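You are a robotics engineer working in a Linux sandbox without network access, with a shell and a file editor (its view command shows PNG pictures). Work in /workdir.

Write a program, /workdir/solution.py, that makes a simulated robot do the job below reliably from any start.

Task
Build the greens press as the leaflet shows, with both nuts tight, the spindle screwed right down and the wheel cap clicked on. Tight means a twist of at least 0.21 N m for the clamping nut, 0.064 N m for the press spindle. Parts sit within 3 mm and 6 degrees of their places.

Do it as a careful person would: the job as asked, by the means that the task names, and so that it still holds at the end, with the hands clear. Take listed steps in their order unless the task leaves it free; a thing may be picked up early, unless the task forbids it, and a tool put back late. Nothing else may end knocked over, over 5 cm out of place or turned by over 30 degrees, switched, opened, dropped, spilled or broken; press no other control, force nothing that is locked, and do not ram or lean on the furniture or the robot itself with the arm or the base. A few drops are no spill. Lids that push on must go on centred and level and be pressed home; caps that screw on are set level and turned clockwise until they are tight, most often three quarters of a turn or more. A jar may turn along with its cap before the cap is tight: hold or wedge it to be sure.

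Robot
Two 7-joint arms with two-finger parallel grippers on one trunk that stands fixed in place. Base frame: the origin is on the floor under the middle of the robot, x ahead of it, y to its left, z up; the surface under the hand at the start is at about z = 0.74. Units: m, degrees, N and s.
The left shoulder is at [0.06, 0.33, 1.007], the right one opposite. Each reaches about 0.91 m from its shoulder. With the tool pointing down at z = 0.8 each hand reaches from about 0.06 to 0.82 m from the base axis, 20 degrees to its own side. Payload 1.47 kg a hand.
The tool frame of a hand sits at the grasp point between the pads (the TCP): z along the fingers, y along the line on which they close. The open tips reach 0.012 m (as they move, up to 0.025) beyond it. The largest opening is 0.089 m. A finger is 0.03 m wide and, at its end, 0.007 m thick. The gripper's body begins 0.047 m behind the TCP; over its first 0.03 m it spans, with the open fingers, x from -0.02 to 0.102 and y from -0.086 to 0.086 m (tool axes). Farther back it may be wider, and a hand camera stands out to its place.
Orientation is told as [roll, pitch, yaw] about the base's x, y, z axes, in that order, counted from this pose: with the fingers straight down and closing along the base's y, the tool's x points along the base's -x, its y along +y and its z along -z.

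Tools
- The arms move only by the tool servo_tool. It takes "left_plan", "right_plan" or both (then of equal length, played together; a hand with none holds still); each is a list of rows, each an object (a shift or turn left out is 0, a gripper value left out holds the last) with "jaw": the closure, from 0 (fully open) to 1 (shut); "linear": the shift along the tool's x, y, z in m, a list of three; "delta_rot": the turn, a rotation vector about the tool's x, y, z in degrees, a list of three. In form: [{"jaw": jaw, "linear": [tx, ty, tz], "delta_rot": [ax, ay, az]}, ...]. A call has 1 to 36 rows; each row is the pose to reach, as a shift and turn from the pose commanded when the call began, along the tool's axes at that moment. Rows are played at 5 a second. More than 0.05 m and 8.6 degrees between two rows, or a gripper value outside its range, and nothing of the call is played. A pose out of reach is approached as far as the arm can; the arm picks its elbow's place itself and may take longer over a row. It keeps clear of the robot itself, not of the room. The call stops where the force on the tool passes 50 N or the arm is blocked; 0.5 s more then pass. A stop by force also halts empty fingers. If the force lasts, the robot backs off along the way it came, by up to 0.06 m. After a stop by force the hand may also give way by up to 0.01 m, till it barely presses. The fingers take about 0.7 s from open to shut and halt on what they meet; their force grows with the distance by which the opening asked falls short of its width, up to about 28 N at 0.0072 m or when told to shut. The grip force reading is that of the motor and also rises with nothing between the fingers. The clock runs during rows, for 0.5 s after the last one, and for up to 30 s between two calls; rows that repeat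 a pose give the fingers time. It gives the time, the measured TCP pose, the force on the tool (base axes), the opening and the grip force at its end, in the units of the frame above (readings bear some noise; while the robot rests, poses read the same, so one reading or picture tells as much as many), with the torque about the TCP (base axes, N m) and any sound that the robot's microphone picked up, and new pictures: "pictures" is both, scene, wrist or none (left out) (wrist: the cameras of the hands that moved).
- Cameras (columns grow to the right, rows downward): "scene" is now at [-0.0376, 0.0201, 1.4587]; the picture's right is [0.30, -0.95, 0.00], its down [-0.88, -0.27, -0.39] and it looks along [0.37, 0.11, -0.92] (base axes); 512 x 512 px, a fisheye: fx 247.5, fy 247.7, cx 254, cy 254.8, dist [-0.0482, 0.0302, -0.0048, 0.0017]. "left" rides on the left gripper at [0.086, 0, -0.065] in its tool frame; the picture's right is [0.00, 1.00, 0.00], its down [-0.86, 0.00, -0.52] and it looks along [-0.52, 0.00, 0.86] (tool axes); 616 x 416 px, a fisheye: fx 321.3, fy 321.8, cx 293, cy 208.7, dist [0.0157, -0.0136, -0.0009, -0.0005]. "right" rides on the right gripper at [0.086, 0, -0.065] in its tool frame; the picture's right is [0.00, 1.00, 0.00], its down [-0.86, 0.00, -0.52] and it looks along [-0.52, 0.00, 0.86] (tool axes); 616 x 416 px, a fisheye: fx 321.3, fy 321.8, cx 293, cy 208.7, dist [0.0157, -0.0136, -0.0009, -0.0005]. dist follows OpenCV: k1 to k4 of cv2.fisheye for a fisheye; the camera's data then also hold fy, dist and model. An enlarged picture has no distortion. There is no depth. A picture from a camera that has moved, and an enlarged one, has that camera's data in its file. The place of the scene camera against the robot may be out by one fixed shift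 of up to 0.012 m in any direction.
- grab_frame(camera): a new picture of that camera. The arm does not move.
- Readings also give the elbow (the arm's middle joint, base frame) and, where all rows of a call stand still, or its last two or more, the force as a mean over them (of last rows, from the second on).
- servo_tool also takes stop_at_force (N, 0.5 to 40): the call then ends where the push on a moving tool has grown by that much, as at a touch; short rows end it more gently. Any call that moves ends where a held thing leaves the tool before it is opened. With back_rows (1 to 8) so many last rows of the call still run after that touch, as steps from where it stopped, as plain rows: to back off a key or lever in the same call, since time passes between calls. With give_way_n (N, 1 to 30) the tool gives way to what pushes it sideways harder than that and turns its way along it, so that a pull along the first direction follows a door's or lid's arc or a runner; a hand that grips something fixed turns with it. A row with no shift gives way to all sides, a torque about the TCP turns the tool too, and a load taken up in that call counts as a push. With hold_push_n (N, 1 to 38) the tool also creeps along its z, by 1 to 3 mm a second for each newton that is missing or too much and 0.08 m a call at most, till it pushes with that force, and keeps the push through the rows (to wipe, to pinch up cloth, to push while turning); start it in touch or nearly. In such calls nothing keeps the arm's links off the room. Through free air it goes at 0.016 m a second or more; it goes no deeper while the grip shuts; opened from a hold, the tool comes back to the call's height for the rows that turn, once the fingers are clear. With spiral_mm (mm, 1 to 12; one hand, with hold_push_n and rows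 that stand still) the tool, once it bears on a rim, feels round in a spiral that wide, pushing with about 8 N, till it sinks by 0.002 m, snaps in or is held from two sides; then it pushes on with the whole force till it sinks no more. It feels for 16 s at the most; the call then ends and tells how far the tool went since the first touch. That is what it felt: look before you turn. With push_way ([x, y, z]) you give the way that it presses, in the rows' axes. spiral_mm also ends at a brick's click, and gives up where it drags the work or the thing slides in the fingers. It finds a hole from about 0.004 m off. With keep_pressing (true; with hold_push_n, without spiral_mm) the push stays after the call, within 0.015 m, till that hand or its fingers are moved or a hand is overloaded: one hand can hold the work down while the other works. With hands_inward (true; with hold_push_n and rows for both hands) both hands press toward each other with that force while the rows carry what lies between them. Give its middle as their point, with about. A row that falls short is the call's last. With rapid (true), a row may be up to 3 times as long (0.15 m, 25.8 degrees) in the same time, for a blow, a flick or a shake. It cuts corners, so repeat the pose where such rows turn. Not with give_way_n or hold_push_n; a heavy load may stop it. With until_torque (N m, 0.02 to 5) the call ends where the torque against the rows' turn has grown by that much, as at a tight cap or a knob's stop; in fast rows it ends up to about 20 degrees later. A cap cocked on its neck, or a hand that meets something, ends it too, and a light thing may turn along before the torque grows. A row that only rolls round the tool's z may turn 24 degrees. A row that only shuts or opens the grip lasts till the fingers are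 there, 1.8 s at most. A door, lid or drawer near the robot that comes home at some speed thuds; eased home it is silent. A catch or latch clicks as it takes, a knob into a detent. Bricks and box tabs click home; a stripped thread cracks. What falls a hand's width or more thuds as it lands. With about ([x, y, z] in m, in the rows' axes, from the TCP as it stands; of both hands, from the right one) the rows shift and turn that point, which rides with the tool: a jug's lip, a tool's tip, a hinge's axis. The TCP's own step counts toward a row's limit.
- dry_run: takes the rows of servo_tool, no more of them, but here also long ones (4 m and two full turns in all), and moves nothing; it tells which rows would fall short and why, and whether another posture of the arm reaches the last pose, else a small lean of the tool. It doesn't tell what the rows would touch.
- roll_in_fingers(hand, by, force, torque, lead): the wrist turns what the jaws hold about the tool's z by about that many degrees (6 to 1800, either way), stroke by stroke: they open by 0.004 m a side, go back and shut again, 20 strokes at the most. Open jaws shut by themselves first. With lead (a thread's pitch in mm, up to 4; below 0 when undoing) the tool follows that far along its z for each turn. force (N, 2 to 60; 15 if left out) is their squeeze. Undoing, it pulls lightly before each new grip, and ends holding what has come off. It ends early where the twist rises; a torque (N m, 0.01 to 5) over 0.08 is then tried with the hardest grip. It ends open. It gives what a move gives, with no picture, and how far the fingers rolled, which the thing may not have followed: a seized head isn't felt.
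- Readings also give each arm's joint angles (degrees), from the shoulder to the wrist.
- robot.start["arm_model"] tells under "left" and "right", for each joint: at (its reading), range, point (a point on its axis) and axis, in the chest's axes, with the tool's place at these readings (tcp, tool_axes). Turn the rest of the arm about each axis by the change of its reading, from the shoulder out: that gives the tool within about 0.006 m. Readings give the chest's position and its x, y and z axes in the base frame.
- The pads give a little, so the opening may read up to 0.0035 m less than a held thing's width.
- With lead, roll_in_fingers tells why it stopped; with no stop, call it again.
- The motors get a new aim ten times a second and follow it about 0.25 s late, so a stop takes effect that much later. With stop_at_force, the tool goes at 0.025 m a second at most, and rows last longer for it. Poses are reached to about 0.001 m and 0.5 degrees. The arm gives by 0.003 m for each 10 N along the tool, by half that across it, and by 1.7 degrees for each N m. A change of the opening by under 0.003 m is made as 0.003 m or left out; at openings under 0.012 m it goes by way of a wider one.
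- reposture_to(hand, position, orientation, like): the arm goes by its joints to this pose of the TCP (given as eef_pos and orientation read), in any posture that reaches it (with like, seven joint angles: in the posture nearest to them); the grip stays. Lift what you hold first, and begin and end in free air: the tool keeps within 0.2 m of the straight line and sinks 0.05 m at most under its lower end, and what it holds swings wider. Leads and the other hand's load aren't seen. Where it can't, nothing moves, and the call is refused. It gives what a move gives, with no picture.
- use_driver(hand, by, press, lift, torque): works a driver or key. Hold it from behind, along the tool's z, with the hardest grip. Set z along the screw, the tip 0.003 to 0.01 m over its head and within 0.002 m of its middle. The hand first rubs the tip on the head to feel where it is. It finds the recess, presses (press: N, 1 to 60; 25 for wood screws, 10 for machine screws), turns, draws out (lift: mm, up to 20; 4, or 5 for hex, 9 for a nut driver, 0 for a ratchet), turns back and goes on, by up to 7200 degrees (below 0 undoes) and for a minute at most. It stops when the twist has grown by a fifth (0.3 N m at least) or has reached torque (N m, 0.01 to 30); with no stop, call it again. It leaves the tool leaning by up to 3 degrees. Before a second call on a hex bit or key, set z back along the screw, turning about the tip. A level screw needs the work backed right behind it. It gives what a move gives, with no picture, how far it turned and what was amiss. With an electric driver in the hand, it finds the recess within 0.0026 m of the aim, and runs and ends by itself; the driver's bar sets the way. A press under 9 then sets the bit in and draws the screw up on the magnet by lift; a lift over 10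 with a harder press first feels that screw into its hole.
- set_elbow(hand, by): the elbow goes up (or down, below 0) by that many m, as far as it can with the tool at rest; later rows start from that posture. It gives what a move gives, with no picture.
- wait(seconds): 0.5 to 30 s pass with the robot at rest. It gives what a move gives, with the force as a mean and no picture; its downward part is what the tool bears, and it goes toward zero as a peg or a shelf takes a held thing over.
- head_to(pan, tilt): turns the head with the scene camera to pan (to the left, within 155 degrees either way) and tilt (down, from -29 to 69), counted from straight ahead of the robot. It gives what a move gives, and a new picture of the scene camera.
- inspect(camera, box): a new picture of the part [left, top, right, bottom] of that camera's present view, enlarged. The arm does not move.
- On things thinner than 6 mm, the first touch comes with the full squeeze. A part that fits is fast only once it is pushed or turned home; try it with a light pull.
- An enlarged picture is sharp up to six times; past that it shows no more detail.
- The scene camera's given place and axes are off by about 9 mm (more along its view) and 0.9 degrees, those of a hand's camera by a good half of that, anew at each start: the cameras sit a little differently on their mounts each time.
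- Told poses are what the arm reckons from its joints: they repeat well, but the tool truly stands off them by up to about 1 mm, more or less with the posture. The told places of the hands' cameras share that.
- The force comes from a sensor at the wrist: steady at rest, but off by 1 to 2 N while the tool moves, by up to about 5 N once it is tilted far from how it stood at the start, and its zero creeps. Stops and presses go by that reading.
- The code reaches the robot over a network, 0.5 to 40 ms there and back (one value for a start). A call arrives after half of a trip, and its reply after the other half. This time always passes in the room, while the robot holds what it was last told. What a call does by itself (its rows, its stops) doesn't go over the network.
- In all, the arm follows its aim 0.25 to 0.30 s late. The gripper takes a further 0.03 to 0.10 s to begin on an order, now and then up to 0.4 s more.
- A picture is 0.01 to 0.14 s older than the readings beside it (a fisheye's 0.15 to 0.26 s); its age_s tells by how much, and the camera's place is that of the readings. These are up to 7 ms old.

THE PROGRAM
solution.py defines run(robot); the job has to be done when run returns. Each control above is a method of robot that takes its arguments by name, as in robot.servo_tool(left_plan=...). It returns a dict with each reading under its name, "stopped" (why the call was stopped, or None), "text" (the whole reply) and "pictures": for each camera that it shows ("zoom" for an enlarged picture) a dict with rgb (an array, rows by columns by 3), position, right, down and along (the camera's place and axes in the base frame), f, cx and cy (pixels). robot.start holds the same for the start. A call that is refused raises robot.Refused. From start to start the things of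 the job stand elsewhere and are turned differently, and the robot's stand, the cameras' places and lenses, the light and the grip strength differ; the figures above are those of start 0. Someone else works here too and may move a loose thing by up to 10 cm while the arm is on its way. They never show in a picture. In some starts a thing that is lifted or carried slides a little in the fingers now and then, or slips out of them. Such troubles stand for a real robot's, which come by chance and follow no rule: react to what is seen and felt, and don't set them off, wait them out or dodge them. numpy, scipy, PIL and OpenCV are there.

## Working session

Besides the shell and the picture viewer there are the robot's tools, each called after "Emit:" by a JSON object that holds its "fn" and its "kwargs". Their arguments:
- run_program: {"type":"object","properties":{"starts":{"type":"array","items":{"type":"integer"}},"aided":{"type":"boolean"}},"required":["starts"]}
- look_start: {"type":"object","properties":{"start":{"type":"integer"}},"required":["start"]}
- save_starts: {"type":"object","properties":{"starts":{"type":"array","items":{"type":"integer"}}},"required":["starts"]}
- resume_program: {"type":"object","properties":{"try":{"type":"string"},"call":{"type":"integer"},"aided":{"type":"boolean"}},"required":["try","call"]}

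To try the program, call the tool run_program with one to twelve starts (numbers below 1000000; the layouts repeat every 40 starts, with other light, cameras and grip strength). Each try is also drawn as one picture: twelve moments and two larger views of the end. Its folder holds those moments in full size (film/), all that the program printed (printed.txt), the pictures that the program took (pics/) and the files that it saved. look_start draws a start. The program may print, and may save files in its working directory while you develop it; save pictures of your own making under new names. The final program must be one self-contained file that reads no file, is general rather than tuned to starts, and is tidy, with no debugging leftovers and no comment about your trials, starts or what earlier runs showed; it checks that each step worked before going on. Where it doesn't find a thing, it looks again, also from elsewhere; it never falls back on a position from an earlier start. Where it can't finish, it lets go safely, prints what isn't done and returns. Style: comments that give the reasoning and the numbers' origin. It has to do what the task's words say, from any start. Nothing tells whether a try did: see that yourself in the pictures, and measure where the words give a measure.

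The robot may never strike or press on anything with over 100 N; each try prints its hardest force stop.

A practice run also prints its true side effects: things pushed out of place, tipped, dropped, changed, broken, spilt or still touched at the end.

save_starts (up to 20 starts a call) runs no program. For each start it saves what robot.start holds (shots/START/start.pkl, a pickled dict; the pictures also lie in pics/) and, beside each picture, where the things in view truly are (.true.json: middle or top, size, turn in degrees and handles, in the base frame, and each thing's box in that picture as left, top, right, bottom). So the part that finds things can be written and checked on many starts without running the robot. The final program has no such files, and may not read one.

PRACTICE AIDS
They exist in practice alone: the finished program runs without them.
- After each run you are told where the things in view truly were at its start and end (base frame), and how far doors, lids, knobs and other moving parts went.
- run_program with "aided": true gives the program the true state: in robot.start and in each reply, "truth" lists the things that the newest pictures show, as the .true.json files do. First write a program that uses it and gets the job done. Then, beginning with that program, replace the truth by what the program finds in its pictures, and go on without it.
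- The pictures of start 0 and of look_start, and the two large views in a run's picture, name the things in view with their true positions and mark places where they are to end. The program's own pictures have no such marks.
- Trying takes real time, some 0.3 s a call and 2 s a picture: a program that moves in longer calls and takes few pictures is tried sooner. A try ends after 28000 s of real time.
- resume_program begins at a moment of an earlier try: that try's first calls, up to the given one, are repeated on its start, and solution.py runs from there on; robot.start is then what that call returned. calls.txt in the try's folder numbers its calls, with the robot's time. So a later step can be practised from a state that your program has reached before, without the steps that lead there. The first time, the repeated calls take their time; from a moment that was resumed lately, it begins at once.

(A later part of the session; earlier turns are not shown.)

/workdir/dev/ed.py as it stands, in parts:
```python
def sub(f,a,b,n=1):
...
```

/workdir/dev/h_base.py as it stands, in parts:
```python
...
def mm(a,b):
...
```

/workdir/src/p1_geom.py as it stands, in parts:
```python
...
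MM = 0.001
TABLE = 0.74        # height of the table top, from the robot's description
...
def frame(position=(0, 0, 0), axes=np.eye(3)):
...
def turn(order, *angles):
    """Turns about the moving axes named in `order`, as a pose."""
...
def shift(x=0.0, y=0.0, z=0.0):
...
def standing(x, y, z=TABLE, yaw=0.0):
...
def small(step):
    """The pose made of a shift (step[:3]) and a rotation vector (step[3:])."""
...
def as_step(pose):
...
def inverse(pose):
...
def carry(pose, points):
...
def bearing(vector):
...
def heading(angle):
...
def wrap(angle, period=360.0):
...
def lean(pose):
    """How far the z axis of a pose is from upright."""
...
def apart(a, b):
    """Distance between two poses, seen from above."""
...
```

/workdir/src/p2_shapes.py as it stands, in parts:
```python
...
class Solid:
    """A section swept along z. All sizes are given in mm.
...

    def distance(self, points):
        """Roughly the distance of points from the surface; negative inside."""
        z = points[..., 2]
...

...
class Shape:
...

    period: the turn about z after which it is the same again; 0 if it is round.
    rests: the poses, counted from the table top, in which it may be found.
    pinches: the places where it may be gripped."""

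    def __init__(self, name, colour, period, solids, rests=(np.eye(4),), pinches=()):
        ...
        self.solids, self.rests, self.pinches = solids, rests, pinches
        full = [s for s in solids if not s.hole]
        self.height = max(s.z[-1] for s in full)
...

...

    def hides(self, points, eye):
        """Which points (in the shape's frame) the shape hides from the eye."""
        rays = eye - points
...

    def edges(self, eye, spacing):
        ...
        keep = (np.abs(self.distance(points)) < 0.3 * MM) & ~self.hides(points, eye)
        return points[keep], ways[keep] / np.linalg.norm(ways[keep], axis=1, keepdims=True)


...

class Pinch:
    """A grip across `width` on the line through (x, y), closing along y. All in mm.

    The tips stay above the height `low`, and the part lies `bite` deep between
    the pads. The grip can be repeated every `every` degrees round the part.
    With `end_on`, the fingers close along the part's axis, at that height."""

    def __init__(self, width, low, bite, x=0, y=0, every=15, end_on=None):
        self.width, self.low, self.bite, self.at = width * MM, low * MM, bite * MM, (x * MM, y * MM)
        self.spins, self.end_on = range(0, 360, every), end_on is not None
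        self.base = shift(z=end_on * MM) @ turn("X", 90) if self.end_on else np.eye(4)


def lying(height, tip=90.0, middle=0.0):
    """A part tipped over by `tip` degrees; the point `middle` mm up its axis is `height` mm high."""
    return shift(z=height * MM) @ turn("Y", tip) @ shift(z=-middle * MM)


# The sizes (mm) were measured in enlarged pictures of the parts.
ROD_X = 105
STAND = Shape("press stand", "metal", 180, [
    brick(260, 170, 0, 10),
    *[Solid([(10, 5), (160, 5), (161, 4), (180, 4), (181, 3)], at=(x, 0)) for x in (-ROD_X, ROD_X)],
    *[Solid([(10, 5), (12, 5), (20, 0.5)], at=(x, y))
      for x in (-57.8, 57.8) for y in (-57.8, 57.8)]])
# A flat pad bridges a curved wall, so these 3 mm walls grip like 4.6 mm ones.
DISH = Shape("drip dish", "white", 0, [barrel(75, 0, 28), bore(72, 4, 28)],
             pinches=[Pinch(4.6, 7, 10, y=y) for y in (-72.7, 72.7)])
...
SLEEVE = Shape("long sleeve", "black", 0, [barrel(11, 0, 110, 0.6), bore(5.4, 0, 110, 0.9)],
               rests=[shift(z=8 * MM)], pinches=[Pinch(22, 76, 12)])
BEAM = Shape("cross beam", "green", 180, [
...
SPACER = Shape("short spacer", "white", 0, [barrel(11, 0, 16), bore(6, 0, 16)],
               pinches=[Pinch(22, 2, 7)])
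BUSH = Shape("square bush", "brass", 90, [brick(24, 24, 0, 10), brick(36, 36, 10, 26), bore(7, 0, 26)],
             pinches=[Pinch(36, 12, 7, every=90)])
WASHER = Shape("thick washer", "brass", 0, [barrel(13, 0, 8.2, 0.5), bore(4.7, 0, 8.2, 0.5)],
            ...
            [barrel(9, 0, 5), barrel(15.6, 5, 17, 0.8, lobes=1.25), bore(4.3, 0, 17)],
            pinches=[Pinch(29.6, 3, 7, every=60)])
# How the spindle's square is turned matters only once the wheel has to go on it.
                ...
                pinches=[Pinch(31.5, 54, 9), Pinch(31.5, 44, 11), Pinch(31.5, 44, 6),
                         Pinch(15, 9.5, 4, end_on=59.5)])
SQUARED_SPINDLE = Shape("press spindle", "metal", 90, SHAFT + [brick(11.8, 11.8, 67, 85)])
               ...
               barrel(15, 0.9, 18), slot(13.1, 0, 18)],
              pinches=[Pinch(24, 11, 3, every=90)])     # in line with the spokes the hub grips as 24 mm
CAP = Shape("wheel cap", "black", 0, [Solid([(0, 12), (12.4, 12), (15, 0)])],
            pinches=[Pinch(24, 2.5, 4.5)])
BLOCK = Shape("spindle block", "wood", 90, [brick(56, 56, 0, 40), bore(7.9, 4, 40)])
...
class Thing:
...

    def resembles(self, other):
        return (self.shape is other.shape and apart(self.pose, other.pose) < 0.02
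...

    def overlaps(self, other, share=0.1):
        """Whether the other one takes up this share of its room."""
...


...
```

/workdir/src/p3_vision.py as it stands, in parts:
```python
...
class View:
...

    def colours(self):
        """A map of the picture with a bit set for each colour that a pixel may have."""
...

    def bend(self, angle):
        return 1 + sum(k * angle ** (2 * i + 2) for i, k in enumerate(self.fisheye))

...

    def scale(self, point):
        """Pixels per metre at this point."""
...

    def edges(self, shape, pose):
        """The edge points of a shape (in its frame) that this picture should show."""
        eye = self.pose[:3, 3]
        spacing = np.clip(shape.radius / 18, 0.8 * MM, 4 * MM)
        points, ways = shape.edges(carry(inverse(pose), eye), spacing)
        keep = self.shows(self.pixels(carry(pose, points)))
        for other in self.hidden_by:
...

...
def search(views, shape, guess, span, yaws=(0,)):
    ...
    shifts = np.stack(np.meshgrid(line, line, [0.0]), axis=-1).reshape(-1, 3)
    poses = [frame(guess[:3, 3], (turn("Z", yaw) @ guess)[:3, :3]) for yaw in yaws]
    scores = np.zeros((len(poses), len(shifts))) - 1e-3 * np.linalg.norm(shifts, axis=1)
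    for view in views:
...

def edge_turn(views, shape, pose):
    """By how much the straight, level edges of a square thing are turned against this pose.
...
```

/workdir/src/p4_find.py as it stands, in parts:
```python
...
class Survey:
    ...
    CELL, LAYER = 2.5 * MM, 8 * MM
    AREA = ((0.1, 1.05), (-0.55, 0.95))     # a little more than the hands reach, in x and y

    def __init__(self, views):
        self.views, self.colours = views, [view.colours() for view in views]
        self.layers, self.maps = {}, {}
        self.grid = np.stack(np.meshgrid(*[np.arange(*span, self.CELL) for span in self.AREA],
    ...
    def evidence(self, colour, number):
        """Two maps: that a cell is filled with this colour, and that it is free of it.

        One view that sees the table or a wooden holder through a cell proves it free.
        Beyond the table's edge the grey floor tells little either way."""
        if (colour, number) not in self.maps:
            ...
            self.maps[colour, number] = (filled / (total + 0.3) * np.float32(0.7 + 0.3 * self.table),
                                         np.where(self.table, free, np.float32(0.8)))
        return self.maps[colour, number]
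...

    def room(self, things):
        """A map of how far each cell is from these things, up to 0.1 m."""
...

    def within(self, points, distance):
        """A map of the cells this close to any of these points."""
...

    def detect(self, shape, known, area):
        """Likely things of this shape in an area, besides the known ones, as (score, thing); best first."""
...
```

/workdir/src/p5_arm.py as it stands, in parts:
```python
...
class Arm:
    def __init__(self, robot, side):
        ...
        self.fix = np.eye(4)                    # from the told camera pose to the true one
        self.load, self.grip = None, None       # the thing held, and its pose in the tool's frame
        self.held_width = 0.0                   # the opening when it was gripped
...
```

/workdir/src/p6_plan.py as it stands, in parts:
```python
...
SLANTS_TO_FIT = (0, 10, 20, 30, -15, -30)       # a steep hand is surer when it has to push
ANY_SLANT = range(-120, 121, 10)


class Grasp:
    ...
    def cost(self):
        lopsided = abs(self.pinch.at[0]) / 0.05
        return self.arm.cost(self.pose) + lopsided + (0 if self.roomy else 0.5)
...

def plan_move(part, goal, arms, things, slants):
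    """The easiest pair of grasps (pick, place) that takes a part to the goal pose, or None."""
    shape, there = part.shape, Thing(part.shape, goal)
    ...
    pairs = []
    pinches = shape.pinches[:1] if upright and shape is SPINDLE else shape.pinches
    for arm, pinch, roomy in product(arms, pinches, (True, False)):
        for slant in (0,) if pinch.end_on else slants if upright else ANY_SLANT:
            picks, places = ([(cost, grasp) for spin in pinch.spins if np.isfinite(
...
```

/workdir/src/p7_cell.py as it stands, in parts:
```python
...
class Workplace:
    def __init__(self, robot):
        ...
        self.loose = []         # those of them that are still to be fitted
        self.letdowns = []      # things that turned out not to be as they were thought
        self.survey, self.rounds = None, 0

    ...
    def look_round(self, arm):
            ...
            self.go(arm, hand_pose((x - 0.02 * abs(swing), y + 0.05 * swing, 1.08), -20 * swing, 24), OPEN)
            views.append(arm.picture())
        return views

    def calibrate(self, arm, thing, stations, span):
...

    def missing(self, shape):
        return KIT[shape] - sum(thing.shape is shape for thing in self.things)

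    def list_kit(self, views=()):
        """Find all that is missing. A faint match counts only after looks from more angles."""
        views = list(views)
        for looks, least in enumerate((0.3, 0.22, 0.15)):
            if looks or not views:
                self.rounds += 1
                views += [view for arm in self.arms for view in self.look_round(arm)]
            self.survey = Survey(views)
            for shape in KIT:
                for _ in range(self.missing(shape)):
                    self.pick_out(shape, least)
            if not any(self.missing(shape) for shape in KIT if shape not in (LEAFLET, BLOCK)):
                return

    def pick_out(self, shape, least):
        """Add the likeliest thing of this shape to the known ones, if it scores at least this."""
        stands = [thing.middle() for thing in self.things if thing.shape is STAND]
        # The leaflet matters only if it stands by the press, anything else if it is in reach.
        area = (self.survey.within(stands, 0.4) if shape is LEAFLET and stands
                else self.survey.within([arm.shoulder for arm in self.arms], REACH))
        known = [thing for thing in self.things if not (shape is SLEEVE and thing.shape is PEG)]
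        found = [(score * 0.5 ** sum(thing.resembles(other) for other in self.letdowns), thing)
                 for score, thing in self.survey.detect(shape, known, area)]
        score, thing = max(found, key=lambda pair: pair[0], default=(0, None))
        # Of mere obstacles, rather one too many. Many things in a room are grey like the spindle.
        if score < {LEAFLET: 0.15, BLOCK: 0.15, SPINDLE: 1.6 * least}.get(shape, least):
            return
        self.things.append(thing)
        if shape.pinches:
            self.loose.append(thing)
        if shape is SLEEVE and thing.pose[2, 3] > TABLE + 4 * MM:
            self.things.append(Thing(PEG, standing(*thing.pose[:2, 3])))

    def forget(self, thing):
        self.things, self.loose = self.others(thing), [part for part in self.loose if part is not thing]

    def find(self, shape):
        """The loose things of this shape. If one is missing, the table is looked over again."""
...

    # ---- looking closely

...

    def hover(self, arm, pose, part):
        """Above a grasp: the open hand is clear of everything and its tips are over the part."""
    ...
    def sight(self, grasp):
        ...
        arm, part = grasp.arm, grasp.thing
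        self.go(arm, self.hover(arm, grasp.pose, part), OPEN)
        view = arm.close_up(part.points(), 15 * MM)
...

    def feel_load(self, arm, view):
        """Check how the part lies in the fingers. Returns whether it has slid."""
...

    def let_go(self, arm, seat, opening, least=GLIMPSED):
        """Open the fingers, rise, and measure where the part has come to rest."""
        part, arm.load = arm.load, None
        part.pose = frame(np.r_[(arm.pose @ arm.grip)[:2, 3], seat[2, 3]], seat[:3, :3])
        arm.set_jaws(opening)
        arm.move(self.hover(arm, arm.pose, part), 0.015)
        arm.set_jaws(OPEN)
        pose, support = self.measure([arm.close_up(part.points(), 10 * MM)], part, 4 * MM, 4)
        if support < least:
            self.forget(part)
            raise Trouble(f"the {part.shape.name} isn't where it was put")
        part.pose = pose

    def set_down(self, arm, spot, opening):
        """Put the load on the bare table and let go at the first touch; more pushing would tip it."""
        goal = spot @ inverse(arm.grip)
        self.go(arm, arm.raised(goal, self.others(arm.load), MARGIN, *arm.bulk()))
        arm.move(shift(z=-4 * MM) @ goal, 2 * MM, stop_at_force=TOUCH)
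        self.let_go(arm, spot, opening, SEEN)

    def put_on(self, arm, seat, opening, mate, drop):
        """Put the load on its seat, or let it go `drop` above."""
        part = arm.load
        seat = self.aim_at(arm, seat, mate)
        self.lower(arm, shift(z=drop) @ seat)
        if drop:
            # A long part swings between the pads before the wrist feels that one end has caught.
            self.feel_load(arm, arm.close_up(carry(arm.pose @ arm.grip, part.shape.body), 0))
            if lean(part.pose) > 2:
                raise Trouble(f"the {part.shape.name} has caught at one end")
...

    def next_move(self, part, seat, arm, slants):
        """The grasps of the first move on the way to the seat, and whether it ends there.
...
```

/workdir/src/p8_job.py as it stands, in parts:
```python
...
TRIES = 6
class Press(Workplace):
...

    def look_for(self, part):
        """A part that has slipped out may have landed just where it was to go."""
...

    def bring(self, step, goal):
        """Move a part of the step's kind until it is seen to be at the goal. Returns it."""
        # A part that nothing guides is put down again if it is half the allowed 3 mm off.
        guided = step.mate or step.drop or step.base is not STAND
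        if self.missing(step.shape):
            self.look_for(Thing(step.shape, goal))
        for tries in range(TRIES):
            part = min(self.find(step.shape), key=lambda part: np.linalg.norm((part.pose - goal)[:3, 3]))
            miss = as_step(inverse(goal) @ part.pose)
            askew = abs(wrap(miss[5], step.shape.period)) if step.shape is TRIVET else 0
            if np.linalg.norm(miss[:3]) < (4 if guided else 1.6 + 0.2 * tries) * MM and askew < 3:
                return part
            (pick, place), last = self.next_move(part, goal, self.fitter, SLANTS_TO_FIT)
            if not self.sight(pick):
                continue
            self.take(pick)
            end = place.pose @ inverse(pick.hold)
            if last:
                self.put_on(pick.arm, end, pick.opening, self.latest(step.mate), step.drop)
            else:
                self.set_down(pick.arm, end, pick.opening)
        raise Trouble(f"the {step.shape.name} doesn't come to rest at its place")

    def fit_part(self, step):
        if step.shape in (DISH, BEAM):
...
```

```bash
cd /workdir; cat > /tmp/e2.py <<'EOF'
exec(open('/workdir/dev/ed.py').read())
S='src/p2_shapes.py'; V='src/p3_vision.py'; F='src/p4_find.py'; A='src/p5_arm.py'; P='src/p6_plan.py'; C='src/p7_cell.py'; J='src/p8_job.py'

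# ---------------- shapes
between(S,'''    rests: the poses, counted''','''        full = [s for''','''    rests: the poses, counted from the table top, in which it is laid out.
    pinches: the places where it may be gripped.
    falls, rescues: further poses in which it may land if it is dropped, and grips for those."""

    def __init__(self, name, colour, period, solids, rests=(np.eye(4),), pinches=(), falls=(), rescues=()):
        self.name, self.colour, self.period, self.solids = name, colour, period, solids
        self.rests, self.pinches, self.falls, self.rescues = rests, pinches, falls, rescues
''')
sub(S,'''    def distance(self, points):
        result = np.inf''','''    def yaws(self, pose, step):
        """Turns about the vertical that move its ends by `step`, until it looks the same again."""
        level = abs(pose[2, 2]) > 0.99
        size = self.radius if level else max(self.radius, self.height / 2)
        return np.arange(0, max(1, self.period) if level else 360, np.clip(np.degrees(step / size), 3, 20))

    def distance(self, points):
        result = np.inf''')
between(S,'''class Pinch:''','''# The sizes (mm)''','''class Pinch:
    """A grip across `width` on the line through (x, y), closing along y. All in mm.

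    The tips stay above the height `low`, and the part lies `bite` deep between the
    pads. This is told in the frame `base`, in which the hand comes from above.
    The grip can be repeated every `every` degrees round the part's axis."""

    def __init__(self, width, low, bite, x=0, y=0, every=15, base=np.eye(4)):
        self.width, self.low, self.bite, self.at = width * MM, low * MM, bite * MM, (x * MM, y * MM)
        self.spins, self.base = range(0, 360, every), base


def lying(height, tip=90.0, middle=0.0):
    """A part tipped over by `tip` degrees; the point `middle` mm up its axis is `height` mm high."""
    return shift(z=height * MM) @ turn("Y", tip) @ shift(z=-middle * MM)


def squat(width, height, waist, every=15):
    """How a small part may land, on its head or its side, and the grips for that."""
    head, side = lying(height, 180), lying(width / 2, 90, waist)
    rescues = [Pinch(across, low, width / 2 - low, every=every, base=inverse(side) @ turn("Z", way))
               for way, across in ((0, width), (90, height), (180, width), (270, height))
               for low in (1.5, width / 2 - 6)]
    return {"falls": [head, side], "rescues": rescues + [Pinch(width, 1.5, 5, every=every, base=head)]}


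''')
sub(S,'''               rests=[shift(z=8 * MM)], pinches=[Pinch(22, 76, 12)])''','''               rests=[shift(z=8 * MM)], falls=[lying(11, 90, 55)],
               pinches=[Pinch(22, 76, 12), Pinch(22, 62, 6), Pinch(22, 62, 3)])''')
sub(S,'''               pinches=[Pinch(22, 2, 7)])''','''               pinches=[Pinch(22, 2, 7)], falls=[lying(11, 90, 8)], rescues=squat(22, 16, 8)["rescues"])''')
sub(S,'''             pinches=[Pinch(36, 12, 7, every=90)])''','''             pinches=[Pinch(36, 12, 7, every=90)], **squat(36, 26, 18, every=90))''')
sub(S,'''            pinches=[Pinch(29.6, 3, 7, every=60)])''','''            pinches=[Pinch(29.6, 3, 7, every=60)], **squat(31.5, 17, 11))''')
sub(S,'''                         Pinch(15, 9.5, 4, end_on=59.5)])''','''                         Pinch(15, 9.5, 4, base=shift(z=59.5 * MM) @ turn("X", 90))])''')
sub(S,'''              pinches=[Pinch(24, 11, 3, every=90)])     # in line with the spokes the hub grips as 24 mm''','''              pinches=[Pinch(24, 11, 3, every=90)],     # in line with the spokes the hub grips as 24 mm
              falls=[lying(18, 180), lying(50, 90, 6)],
              rescues=[Pinch(14, 2, 10, y=y, every=90, base=lying(18, 180) @ turn("Z", 45)) for y in (-43, 43)])''')
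sub(S,'''            pinches=[Pinch(24, 2.5, 4.5)])''','''            pinches=[Pinch(24, 2.5, 4.5)], **squat(24, 15, 7))''')
sub(S,'''CAP = Shape("wheel cap", "black", 0, [Solid([(0, 12), (12.4, 12), (15, 0)])],''','''CAP = Shape("wheel cap", "black", 0, [Solid([(0, 12), (12.4, 12), (15, 0)])],''')
between(S,'''    def resembles(self''','''    def overlaps(self''','')
sub(S,'''    def hides(self, points, eye):
        back =''','''    def foot(self):
        """The point under its middle, at the height of its underside."""
        return np.r_[self.middle()[:2], self.points()[:, 2].min()]

    def hides(self, points, eye):
        back =''')

# ---------------- vision
between(V,"    def colours(self)","    def bend(",'''    def hues(self):
        red, green, blue = cv2.split(np.log(cv2.GaussianBlur(self.rgb.astype(np.float32), (0, 0), 0.7) + 12))
        return np.dstack([red - blue, green - (red + blue) / 2, (red + green + blue) / 3])

    def table_hue(self):
        """In a wide view, the table is the bluest large thing in sight."""
        hues = self.hues()
        return np.median(hues[hues[..., 0] < np.percentile(hues[..., 0], 8) + 0.08], axis=0)

    def colours(self, table_hue):
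        """A map of the picture with a bit set for each colour that a pixel may have."""
        hues = self.hues() - table_hue
        return sum(np.all((hues > low) & (hues < high), axis=2) * BITS[name]
                   for name, (low, high) in COLOURS.items())

''')
sub(V,'''    poses = [frame(guess[:3, 3], (turn("Z", yaw) @ guess)[:3, :3]) for yaw in yaws]
''','''    middle = Thing(shape, guess).middle()
    poses = [shift(*middle) @ turn("Z", yaw) @ shift(*-middle) @ guess for yaw in yaws]
''')
sub(V,'''def edge_turn(''','''def identify(views, shape, foot, table_hue):
    """The pose of a part that has landed in some way near this point, or None if it isn't there."""
    colours = [view.colours(table_hue) & BITS[shape.colour] > 0 for view in views]

    def resting(axes, point):
        pose = frame(axes=axes[:3, :3])
        return shift(*point - Thing(shape, pose).foot()) @ pose

    def judge(pose, support):
        """A pose that accounts for more edges wins: a part may show all that another way up would."""
        edges, own = 0, [np.zeros(1)]
        for view, colour in zip(views, colours):
            edges += len(view.edges(shape, pose)[0])
            points = carry(pose, shape.body)
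            column, row = view.pixels(points[view.sees(points)]).astype(int).T
            own.append(colour[row, column])
        own = np.concatenate(own).mean()
        return edges * (support - 0.4) * own, support > 0.5 and own > 0.4, support, pose

    def attempt(guess, span, yaws):
        guess = search(views, shape, guess, span, yaws)
        return judge(*fit(views, shape, guess, [0.004, 0.004, 0.006, 6, 6, 5], span / 5))

    def best(results, count):
        return sorted(results, key=lambda result: -result[0])[:count]

    # First as if it lay level, there or on a flat part; then leaning every way.
    results = best([attempt(resting(rest, foot + (0, 0, lift)), 0.03, shape.yaws(rest, 5 * MM))
                    for rest in (*shape.rests, *shape.falls) for lift in (0, 11 * MM)], 2)
    if results[0][2] < 0.8:
        results += [attempt(resting(small(np.r_[0, 0, 0, heading(way) * tilt]) @ pose,
                                    np.r_[Thing(shape, pose).middle()[:2], foot[2]]), 0.015, (-4, 0, 4))
                    for *_, pose in results for tilt in (10, 22) for way in range(0, 360, 60)]
    _, sure, _, pose = best(results, 1)[0]
    if not sure:
        return None
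    # What lies nearly in one of its resting poses, or nearly on the table, does so exactly.
    for rest in (*shape.rests, *shape.falls):
        if abs(lean(pose) - lean(rest)) < 2.5:
            middle, up = Thing(shape, pose).middle(), pose[:3, 2]
            righting = small(np.r_[0, 0, 0, heading(bearing(up) + 90) * (lean(rest) - lean(pose))])
            pose = shift(*middle) @ righting @ shift(*-middle) @ pose
            break
    height = Thing(shape, pose).foot()[2] - TABLE
    return shift(z=-height + 0.2 * MM) @ pose if height < 2.5 * MM else pose


def edge_turn(''')
between(V,'''        keep = self.shows(self.pixels(carry(pose, points)))''','''        return points[keep], ways[keep]''','''        keep = self.sees(carry(pose, points))
''')
sub(V,'''    def scale(self, point):''','''    def sees(self, points):
        """Whether these points are in the picture, with no other thing in front of them."""
        seen = self.shows(self.pixels(points))
        for other in self.hidden_by:
            seen[seen] = ~other.hides(points[seen], self.pose[:3, 3])
        return seen

    def scale(self, point):''')
sub(V,'''        eye = self.pose[:3, 3]
        spacing = np.clip(shape.radius / 18, 0.8 * MM, 4 * MM)
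        points, ways = shape.edges(carry(inverse(pose), eye), spacing)''','''        spacing = np.clip(shape.radius / 18, 0.8 * MM, 4 * MM)
        points, ways = shape.edges(carry(inverse(pose), self.pose[:3, 3]), spacing)''')

# ---------------- survey
sub(F,"[view.colours() for view in views]","[view.colours(view.table_hue()) for view in views]")
sub(F,'''        """Two maps: that a cell is filled with this colour, and that it is free of it.

        One view that sees the table or a wooden holder through a cell proves it free.
        Beyond the table's edge the grey floor tells little either way."""''','''        """Three maps: that a cell is filled with this colour, that it is free, and that it is unlike it.

        One view that sees the table or a wooden holder through a cell proves it free.
        Beyond the table's edge the grey floor tells little either way."""''')
sub(F,'''                                         np.where(self.table, free, np.float32(0.8)))''','''                                         np.where(self.table, free, np.float32(0.8)), np.ceil(free))''')
between(F,"    def room(self","    def within(",'''    def room(self, things, height=2 * MM):
        """A map of how far each cell is from these things at a height above the table, up to 0.1 m."""
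        room = np.full(self.table.shape, 0.1)
        for thing in things:
            near = np.abs(self.grid - thing.middle()[:2]).max(axis=2) < thing.shape.radius + 0.1
            points = np.insert(self.grid[near], 2, TABLE + height, axis=1)
            room[near] = np.minimum(room[near], thing.shape.distance(carry(inverse(thing.pose), points)))
        return room

    def matches(self, shape, rest, height, allowed, count, least):
        """The allowed places at this height where the shape's colour fills it and ends round it."""
        bulk = carry(rest, shape.body)
        # The border: points a little outside the shape, as seen from above.
        ways = np.random.default_rng(0).uniform(0, 360, len(bulk))
        border = bulk + (5 * MM + shape.radius / 8) * np.array([heading(way) for way in ways])
        plumb = border[:, None] * (1, 1, 0) + np.linspace((0, 0, MM), (0, 0, bulk[:, 2].max()), 30)
        gaps = shape.distance(carry(inverse(rest), plumb)).min(axis=1)
        border = border[gaps > 0.6 * gaps.max()][:32]

        yaws = shape.yaws(rest, 9 * MM)
        poses = [standing(0, 0, height, yaw) for yaw in yaws]
        # Squaring the border's share tells a whole thing from the rim of a larger one.
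        scores = np.array([self.average(shape.colour, 0, carry(pose, bulk[:32])) * allowed
                           * self.average(shape.colour, 2 if height else 1, carry(pose, border)) ** 2
                           for pose in poses])
        size = np.linalg.norm(bulk[:, :2], axis=1).max()
        for _ in range(count):
            k, i, j = np.unravel_index(scores.argmax(), scores.shape)
            if scores[k, i, j] < least:
                break
            yield scores[k, i, j], Thing(shape, shift(*self.grid[i, j], TABLE) @ poses[k] @ rest)
            near = np.linalg.norm(self.grid - self.grid[i, j], axis=2) < max(0.02, size / 2)
            # A long thing may lie the other way round, so that stays open.
            scores[(np.abs(wrap(yaws - yaws[k])) < 95)[:, None, None] | (abs(rest[2, 2]) > 0.99) & near & False] = 0

''')
sub(F,'''            scores[(np.abs(wrap(yaws - yaws[k])) < 95)[:, None, None] | (abs(rest[2, 2]) > 0.99) & near & False] = 0''',
'''            alike = (np.abs(wrap(yaws - yaws[k])) < 95) | (abs(rest[2, 2]) > 0.99)
            scores[alike[:, None, None] & near] = 0''')
s=open(F).read(); s=s[:s.index("    def detect(")]+'''    def detect(self, shape, known, area, strayed=False, hints=()):
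        """Likely things of this shape in an area, besides the known ones, as (score, thing); best first.

        A part that has strayed may lie any way up, and on top of others. `hints` are poses to try."""
        self.maps = {key: maps for key, maps in self.maps.items() if key[0] == shape.colour}    # saves memory
        # Parts may overhang the table. Only the wooden block shares its place with another thing.
        area, solid = area & (self.inland > -0.01), [other for other in known if other.shape is not BLOCK]
        leads = [(0.9, Thing(shape, pose)) for pose in hints]
        if shape is SPINDLE:
            leads += [(0.9, Thing(shape, other.pose)) for other in known if other.shape is BLOCK]
        # The floor and the wall beside the table are grey and white, which makes for false leads.
        count = 14 if shape.radius < 0.02 else 5
        for height in self.PERCHES if strayed else (0,):
            allowed = area & (self.room(solid, height + (5 if strayed else 2) * MM) > 0)
            if height:
                allowed &= self.room(known, height - 7 * MM) < 0
            for rest in (*shape.rests, *shape.falls * strayed) if allowed.any() else ():
                leads += self.matches(shape, rest, height, allowed, 3 if height else count, 0.1 if strayed else 0.2)
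        results = []
        for colour, thing in leads:
            body = thing.points()
            views = sorted(self.views, key=lambda v: v.scale(thing.middle())
                           * v.shows(v.pixels(body)).mean())[-2:]
            for view in views:
                view.hidden_by = known
            span = 6 * MM + max(shape.radius, shape.height * np.sin(np.radians(lean(thing.pose)))) / 8
            thing.pose, support = fit(
                views, shape, search(views, shape, thing.pose, span, thing.likely_turns(8)),
                [0.005, 0.005, 0.004 * strayed, 3 * strayed, 3 * strayed, 4], span / 3)
            # What is mostly hidden behind the leaflet may match by chance.
            hidden = sum(other.hides(body, views[-1].pose[:3, 3]).mean()
                         for other in known if other.shape is LEAFLET)
            results.append((colour * support * (1 - hidden), thing))
        found = []
        for score, thing in sorted(results, key=lambda result: -result[0]):
            if not any(thing.overlaps(other, 0.35 if strayed else 0.1) for other in known + [t for _, t in found]):
                found.append((score, thing))
        return found
'''
open(F,'w').write(s)
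sub(F,'''in x and y

''','''in x and y
    # Where a dropped part may lie: on the table, on a flat part, on the press plate, on a fitted beam.
    PERCHES = (0, 10 * MM, 36 * MM, 132 * MM, 160 * MM)

''')

# ---------------- plan
sub(P,'''    pinches = shape.pinches[:1] if upright and shape is SPINDLE else shape.pinches
''','''    pinches = shape.pinches[:1] if upright and shape in (SPINDLE, SLEEVE) else shape.pinches
''')
sub(P,"        for slant in (0,) if pinch.end_on else slants if upright else ANY_SLANT:","        for slant in (0,) if lean(pinch.base) else slants if upright else ANY_SLANT:")
between(P,'''        lopsided =''','''def plan_move(''','''        lopsided, shallow = abs(self.pinch.at[0]) / 0.05, max(0, 1 - self.pinch.bite / 0.008)
        return self.arm.cost(self.pose) + lopsided + shallow + (0 if self.roomy else 0.5)

    def fits(self, things):
        """Whether the hand has room here, open and shut, and can rise from here with the part."""
        if self.clear is None:
            wide, shut = (self.arm.balls(self.pose, width) for width in (self.opening, self.pinch.width))
            both = np.vstack([wide, shut])
            both[both[:, 3] > 20 * MM, 3] += (10 if self.roomy else 0) * MM     # all but the fingers
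            self.clear = (clearance(wide, [self.thing]) > 0.5 * MM
                          and all(clearance(both + (0, 0, rise, 0), things) > 0.5 * MM
                                  for rise in (0, 0.02, 0.04, 0.07, 0.1))
                          and np.isfinite(self.arm.strain(self.arm.raised(
                              self.pose, things, MARGIN, self.pinch.width, self.thing.shape, inverse(self.hold)))))
        return self.clear


''')
open(P,'a').write('''
def plan_tumble(part, spots, arms, things):
    """The grasp that turns an overturned part furthest toward upright, and where to let it go; or None.

    So close to the table the hand can turn by little more than a right angle. That is enough:
    let go a few mm up, the part drops onto its side or its foot, whichever is nearer."""
    shape, options = part.shape, []
    for arm, pinch, slant, roomy in product(arms, shape.rescues, range(-30, 71, 10), (True, False)):
        picks = [(cost, pick) for spin in pinch.spins
                 if np.isfinite(cost := (pick := Grasp(arm, part, pinch, spin, slant, roomy)).cost())]
        for tilt in range(-35, 76, 10) if picks else ():
            tool = hand_pose((0, 0, 0), 0, tilt)
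            load = Thing(shape, tool @ inverse(picks[0][1].hold))
            balls = carry_balls(tool, hand_balls(pinch.width))
            drop = max(0, load.foot()[2] - (balls[:, 2] - balls[:, 3]).min() + 2 * MM)
            merit = max(10, lean(load.pose)) / 15 + drop / (4 * MM) + abs(tilt - 20) / 70
            options += [(cost + merit, pick, shift(z=drop) @ shift(*-load.foot()) @ tool) for cost, pick in picks]
    for _, pick, tool in sorted(options, key=lambda option: option[0]):
        if pick.fits(things):
            arm = pick.arm
            poses = [spot @ turn("Z", way) @ tool for spot in spots for way in range(0, 360, 20)]
            for pose in sorted((pose for pose in poses if np.isfinite(arm.cost(pose))), key=arm.cost):
                if all(clearance(arm.balls(pose @ shift(z=-back), pick.opening), things) > 0 for back in (0, BACK)):
                    return pick, pose @ inverse(pick.hold)
    return None

''')
sub(P,"ANY_SLANT = range(-120, 121, 10)\n","ANY_SLANT = range(-120, 121, 10)\nBACK = 0.06             # the fingers draw back this far from a part that is to fall over\n")
sub(P,'''    """The easiest pair of grasps (pick, place) that takes a part to the goal pose, or None."""''','''    """The easiest pair of grasps (pick, place) that takes a part to the goal pose, or None."""''')

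# ---------------- arm
sub(A,'''        self.load, self.grip = None, None ''','''        self.table_hue = None                   # as this camera sees it
        self.load, self.grip = None, None ''')

# ---------------- workplace
sub(C,"        self.letdowns = []      # things that turned out not to be as they were thought\n","        self.strays = set()     # the kinds of part that have gone missing\n")
sub(C,'''            views.append(arm.picture())
        return views''','''            views.append(arm.picture())
        arm.table_hue = np.median([view.table_hue() for view in views], axis=0)
        return views''')
between(C,"    def missing(self","    # ---- looking closely",'''    def missing(self, shape):
        return KIT[shape] - sum(thing.shape.name == shape.name for thing in self.things)

    def list_kit(self, views=(), hints=None):
        """Find all that is missing. A faint match counts only after looks from more angles."""
        views = list(views)
        for looks, least in enumerate((0.3, 0.22, 0.15)):
            if looks or not views:
                self.rounds += 1
                views += [view for arm in self.arms for view in self.look_round(arm)]
            self.survey = Survey(views)
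            for shape in filter(self.missing, KIT):
                if shape in self.strays:
                    self.hunt(shape, (hints or {}).get(shape, ()))
                else:
                    for _ in range(self.missing(shape)):
                        self.pick_out(shape, least)
            if not any(self.missing(shape) for shape in KIT if shape not in (LEAFLET, BLOCK)):
                return

    def detect(self, shape, *stray):
        stands = [thing.middle() for thing in self.things if thing.shape is STAND]
        # The leaflet matters only if it stands by the press, anything else if it is in reach.
        area = (self.survey.within(stands, 0.4) if shape is LEAFLET and stands
                else self.survey.within([arm.shoulder for arm in self.arms], REACH))
        known = [thing for thing in self.things if not (shape is SLEEVE and thing.shape is PEG)]
        return self.survey.detect(shape, known, area, *stray)

    def pick_out(self, shape, least):
        """Add the likeliest thing of this shape to the known ones, if it scores at least this."""
        for score, thing in self.detect(shape)[:1]:
            # Of mere obstacles, rather one too many. Many things in a room are grey like the spindle.
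            if score > {LEAFLET: 0.15, BLOCK: 0.15, SPINDLE: 1.6 * least}.get(shape, least):
                self.add(thing)

    def hunt(self, shape, hints):
        """Follow the best leads to a stray part; only a close look tells which is true."""
        for _, thing in self.detect(shape, True, hints)[:5]:
            if self.missing(shape) and self.examine(thing):
                self.add(thing)

    def add(self, thing):
        self.things.append(thing)
        if thing.shape.pinches:
            self.loose.append(thing)
        on_rack = lean(thing.pose) < 5 and abs(thing.pose[2, 3] - TABLE - 8 * MM) < 4 * MM
        if thing.shape is SLEEVE and on_rack and thing.pose[1, 3] > 0 and not any(
                other.shape is STAND and apart(thing.pose, other.pose) < 0.14 for other in self.things):
            self.things.append(Thing(PEG, standing(*thing.pose[:2, 3])))

    def forget(self, thing):
        self.things, self.loose = self.others(thing), [part for part in self.loose if part is not thing]

    def find(self, shape, hints=()):
        """The loose things of this shape. If one is missing, the table is looked over again."""
        if self.missing(shape):
            for part in self.loose:     # whatever moved it may have moved others as well
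                self.forget(part)
            if shape.pinches:
                self.strays.add(shape)
            self.list_kit(hints={shape: hints})
        known = [thing for thing in (self.loose if shape.pinches else self.things) if thing.shape is shape]
        if not known:
            raise Trouble(f"the {shape.name} is nowhere to be seen")
        return known

''')
sub(C," and thing.pose[1, 3] > 0 and not any("," and not any(")
sub(C,'''    def hover(self''','''    def examine(self, part):
        """Look at a part's place from two sides and find out how it lies. Returns whether it is there."""
        middle = part.middle()

        def vantage(arm, way):
            poses = [hand_pose(middle, arm.outward(middle) + way, tilt) for tilt in (0, 15, 30, 45)]
            poses = [pose @ shift(z=max(0.1, CRUISE - middle[2]) / pose[2, 2]) for pose in poses]
            return min((arm.raised(pose, self.things, MARGIN, OPEN) for pose in poses), key=arm.cost)

        plans = {arm: [vantage(arm, way) for way in (-50, 50)] for arm in self.arms}
        arm, views = min(plans, key=lambda arm: sum(map(arm.cost, plans[arm]))), []
        for pose in plans[arm]:
            if np.isfinite(arm.cost(pose)):
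                self.go(arm, pose, OPEN)
                views.append(arm.close_up(middle[None], 0.03 + max(part.shape.radius, part.shape.height / 2)))
                views[-1].hidden_by = self.others(part)
        pose = identify(views, part.shape, part.foot(), arm.table_hue) if views else None
        if pose is None or any(Thing(part.shape, pose).overlaps(other, 0.35) for other in self.others(part)):
            return False
        part.pose = pose
        return True

    def relocate(self, part):
        if not self.examine(part):
            self.forget(part)
            raise Trouble(f"the {part.shape.name} is gone from its place")

    def hover(self''')
between(C,'''        self.go(arm, self.hover(arm, grasp.pose, part), OPEN)''','''    def feel_load(''','''        expected, above = part.pose, self.hover(arm, grasp.pose, part)
        self.go(arm, above, OPEN)
        pose, support = self.measure([arm.close_up(part.points(), 15 * MM)], part, 10 * MM, 8)
        if support > SEEN:
            part.pose = pose
        else:
            self.relocate(part)
        as_expected = np.abs(part.points() - carry(expected, part.shape.body)).max() < 8 * MM
        if as_expected and support <= SEEN:
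            self.go(arm, above, OPEN)
        return as_expected

''')
between(C,"    def let_go(self","    def put_on(",'''    def let_go(self, arm, seat, opening, least=GLIMPSED):
        """Open the fingers, rise, and measure where the part has come to rest."""
        part, arm.load = arm.load, None
        part.pose = frame(np.r_[(arm.pose @ arm.grip)[:2, 3], seat[2, 3]], seat[:3, :3])
        arm.set_jaws(opening)
        arm.move(self.hover(arm, arm.pose, part), 0.015)
        arm.set_jaws(OPEN)
        pose, support = self.measure([arm.close_up(part.points(), 10 * MM)], part, 4 * MM, 4)
        if support > least:
            part.pose = pose
        else:
            self.relocate(part)

    def set_down(self, arm, spot, opening, tumble=False):
        """Put the load on the bare table and let go at the first touch; more pushing would tip it."""
        part, goal = arm.load, spot @ inverse(arm.grip)
        self.go(arm, arm.raised(goal, self.others(part), MARGIN, *arm.bulk()))
        arm.move(shift(z=-4 * MM) @ goal, 2 * MM, stop_at_force=TOUCH)
        if arm.lost_load():
            raise Trouble(f"the {part.shape.name} left the fingers")
        if not tumble:
            return self.let_go(arm, spot, opening, SEEN)
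        part.pose, arm.load = shift(z=TABLE - Thing(part.shape, spot).foot()[2]) @ spot, None
        arm.set_jaws(opening)
        arm.move(shift(z=3 * MM) @ arm.pose @ shift(z=-BACK), 5 * MM)
        arm.move(arm.raised(arm.pose, self.things, MARGIN, OPEN), 0.015)
        self.relocate(part)

''')
s=open(C).read(); s=s[:s.index("    def next_move(")]+'''    def bring_closer(self, part, seat, arm):
        """Make one move after which the arm can better take the part to its seat.

        What the arm can't take as it lies is stood upright where it can."""
        shape, others = part.shape, self.others(part)
        spots = [spot for spot in self.spare_places(part)
                 if plan_move(Thing(shape, spot), seat, [arm], others, SLANTS_TO_FIT)]
        tumble = bool(shape.rescues) and lean(part.pose) > 20
        plan = (plan_tumble if tumble else plan_transfer)(part, spots, self.arms, others)
        if plan is None:
            self.forget(part)       # it, or something next to it, may have been seen wrongly
            raise Trouble(f"no hand can take the {shape.name} to its place")
        pick, end = plan
        if self.sight(pick):
            self.take(pick)
            self.set_down(pick.arm, end, pick.opening, tumble)

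'''
open(C,'w').write(s)
sub(P,'''
def plan_tumble(''','''
def plan_transfer(part, spots, arms, things):
    """The grasp that takes a part to one of these spots, and the pose in which it ends; or None."""
    for spot in spots:
        if moves := plan_move(part, spot, arms, things, SLANTS):
            return moves[0], moves[1].pose @ inverse(moves[0].hold)
    # What can't be stood up from where it lies is laid down nearer, pointing a better way.
    for spot in spots:
        options = []
        for rest, yaw in product((*part.shape.rests, *part.shape.falls), range(0, 360, 45)):
            between = Thing(part.shape, spot @ turn("Z", yaw) @ rest)
            if (20 < lean(rest) < 160 and (then := plan_move(between, spot, arms, things, SLANTS))
                    and (first := plan_move(part, between.pose, arms, things, SLANTS))):
                options.append(first + then)
        if options:
            pick, place, *_ = min(options, key=lambda grasps: sum(grasp.cost() for grasp in grasps))
            return pick, place.pose @ inverse(pick.hold)
    return None


def plan_tumble(''')

# ---------------- job
between(J,"    def look_for(self","    def fit_part(",'''    def bring(self, step, goal):
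        """Move a part of the step's kind until it is seen to be at the goal. Returns it."""
        # A part that nothing guides is put down again if it is half the allowed 3 mm off.
        guided, puts = step.mate or step.drop or step.base is not STAND, 0
        for _ in range(2 * TRIES):
            # A part that has slipped out may have landed just where it was to go.
            part = min(self.find(step.shape, [goal]), key=lambda part: np.linalg.norm((part.pose - goal)[:3, 3]))
            miss = as_step(inverse(goal) @ part.pose)
            askew = abs(wrap(miss[5], step.shape.period)) if step.shape is TRIVET else 0
            near = np.linalg.norm(miss[:3]) < (4 if guided else min(2.6, 1.4 + 0.2 * puts)) * MM
            if near and max(askew, lean(part.pose)) < 3:
                return part
            moves = lean(part.pose) < 1 and plan_move(part, goal, [self.fitter], self.things, SLANTS_TO_FIT)
            if not moves:
                self.bring_closer(part, goal, self.fitter)
            elif self.sight(pick := moves[0]):
                self.take(pick)
                seat = moves[1].pose @ inverse(pick.hold)
                self.put_on(self.fitter, seat, pick.opening, self.latest(step.mate), step.drop)
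                puts += 1
        raise Trouble(f"the {step.shape.name} doesn't come to rest at its place")

''')
EOF
python3 /tmp/e2.py && dev/mk.sh && sed -n 1,200p src/p6_plan.py | grep -n "^$" | head -3; python3 dev/det.py 037_start162:0 2>&1 | tail -3
```

```text
4:
10:
11:
037_start162:0 45s nut 0.86|0.85 e105; spindle 0.63|0.43 (array([ 0.82, -0.29,  0.75]), 80); spacer 0.41|0.16 e1
peak MB 278
```

```bash
cd /workdir; ls; ls src dev; wc -l src/*; cat dev/mk.sh; ls runs | tail -15
```

```text
__pycache__
dev
pics
runs
shots
solution.py
src
src_bak1
src_bak2
src_bak3
start0
dev:
base.py
cam.py
det.py
dims.py
ed.py
h_base.py
h_c2.py
h_cal.py
h_dims.py
h_job.py
h_sp.py
h_survey.py
h_t1.py
h_t2.py
mk.sh
ov.py
st.py
sv.py
tools.py

src:
p1_geom.py
p2_shapes.py
p3_vision.py
p4_find.py
p5_arm.py
p6_plan.py
p7_cell.py
p8_job.py
   75 src/p1_geom.py
  294 src/p2_shapes.py
  310 src/p3_vision.py
  139 src/p4_find.py
  266 src/p5_arm.py
  110 src/p6_plan.py
  413 src/p7_cell.py
  208 src/p8_job.py
 1815 total
#!/bin/bash
# builds solution.py from the parts, plus an optional harness
cd /workdir; cat src/p*.py "$@" > solution.py; python3 -m py_compile solution.py
037_start131
037_start132
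037_start133
037_start134
037_start162
038_start200
038_start202
038_start204
038_start205
038_start207
038_start208
038_start209
038_start212
038_start213
038_start214
```

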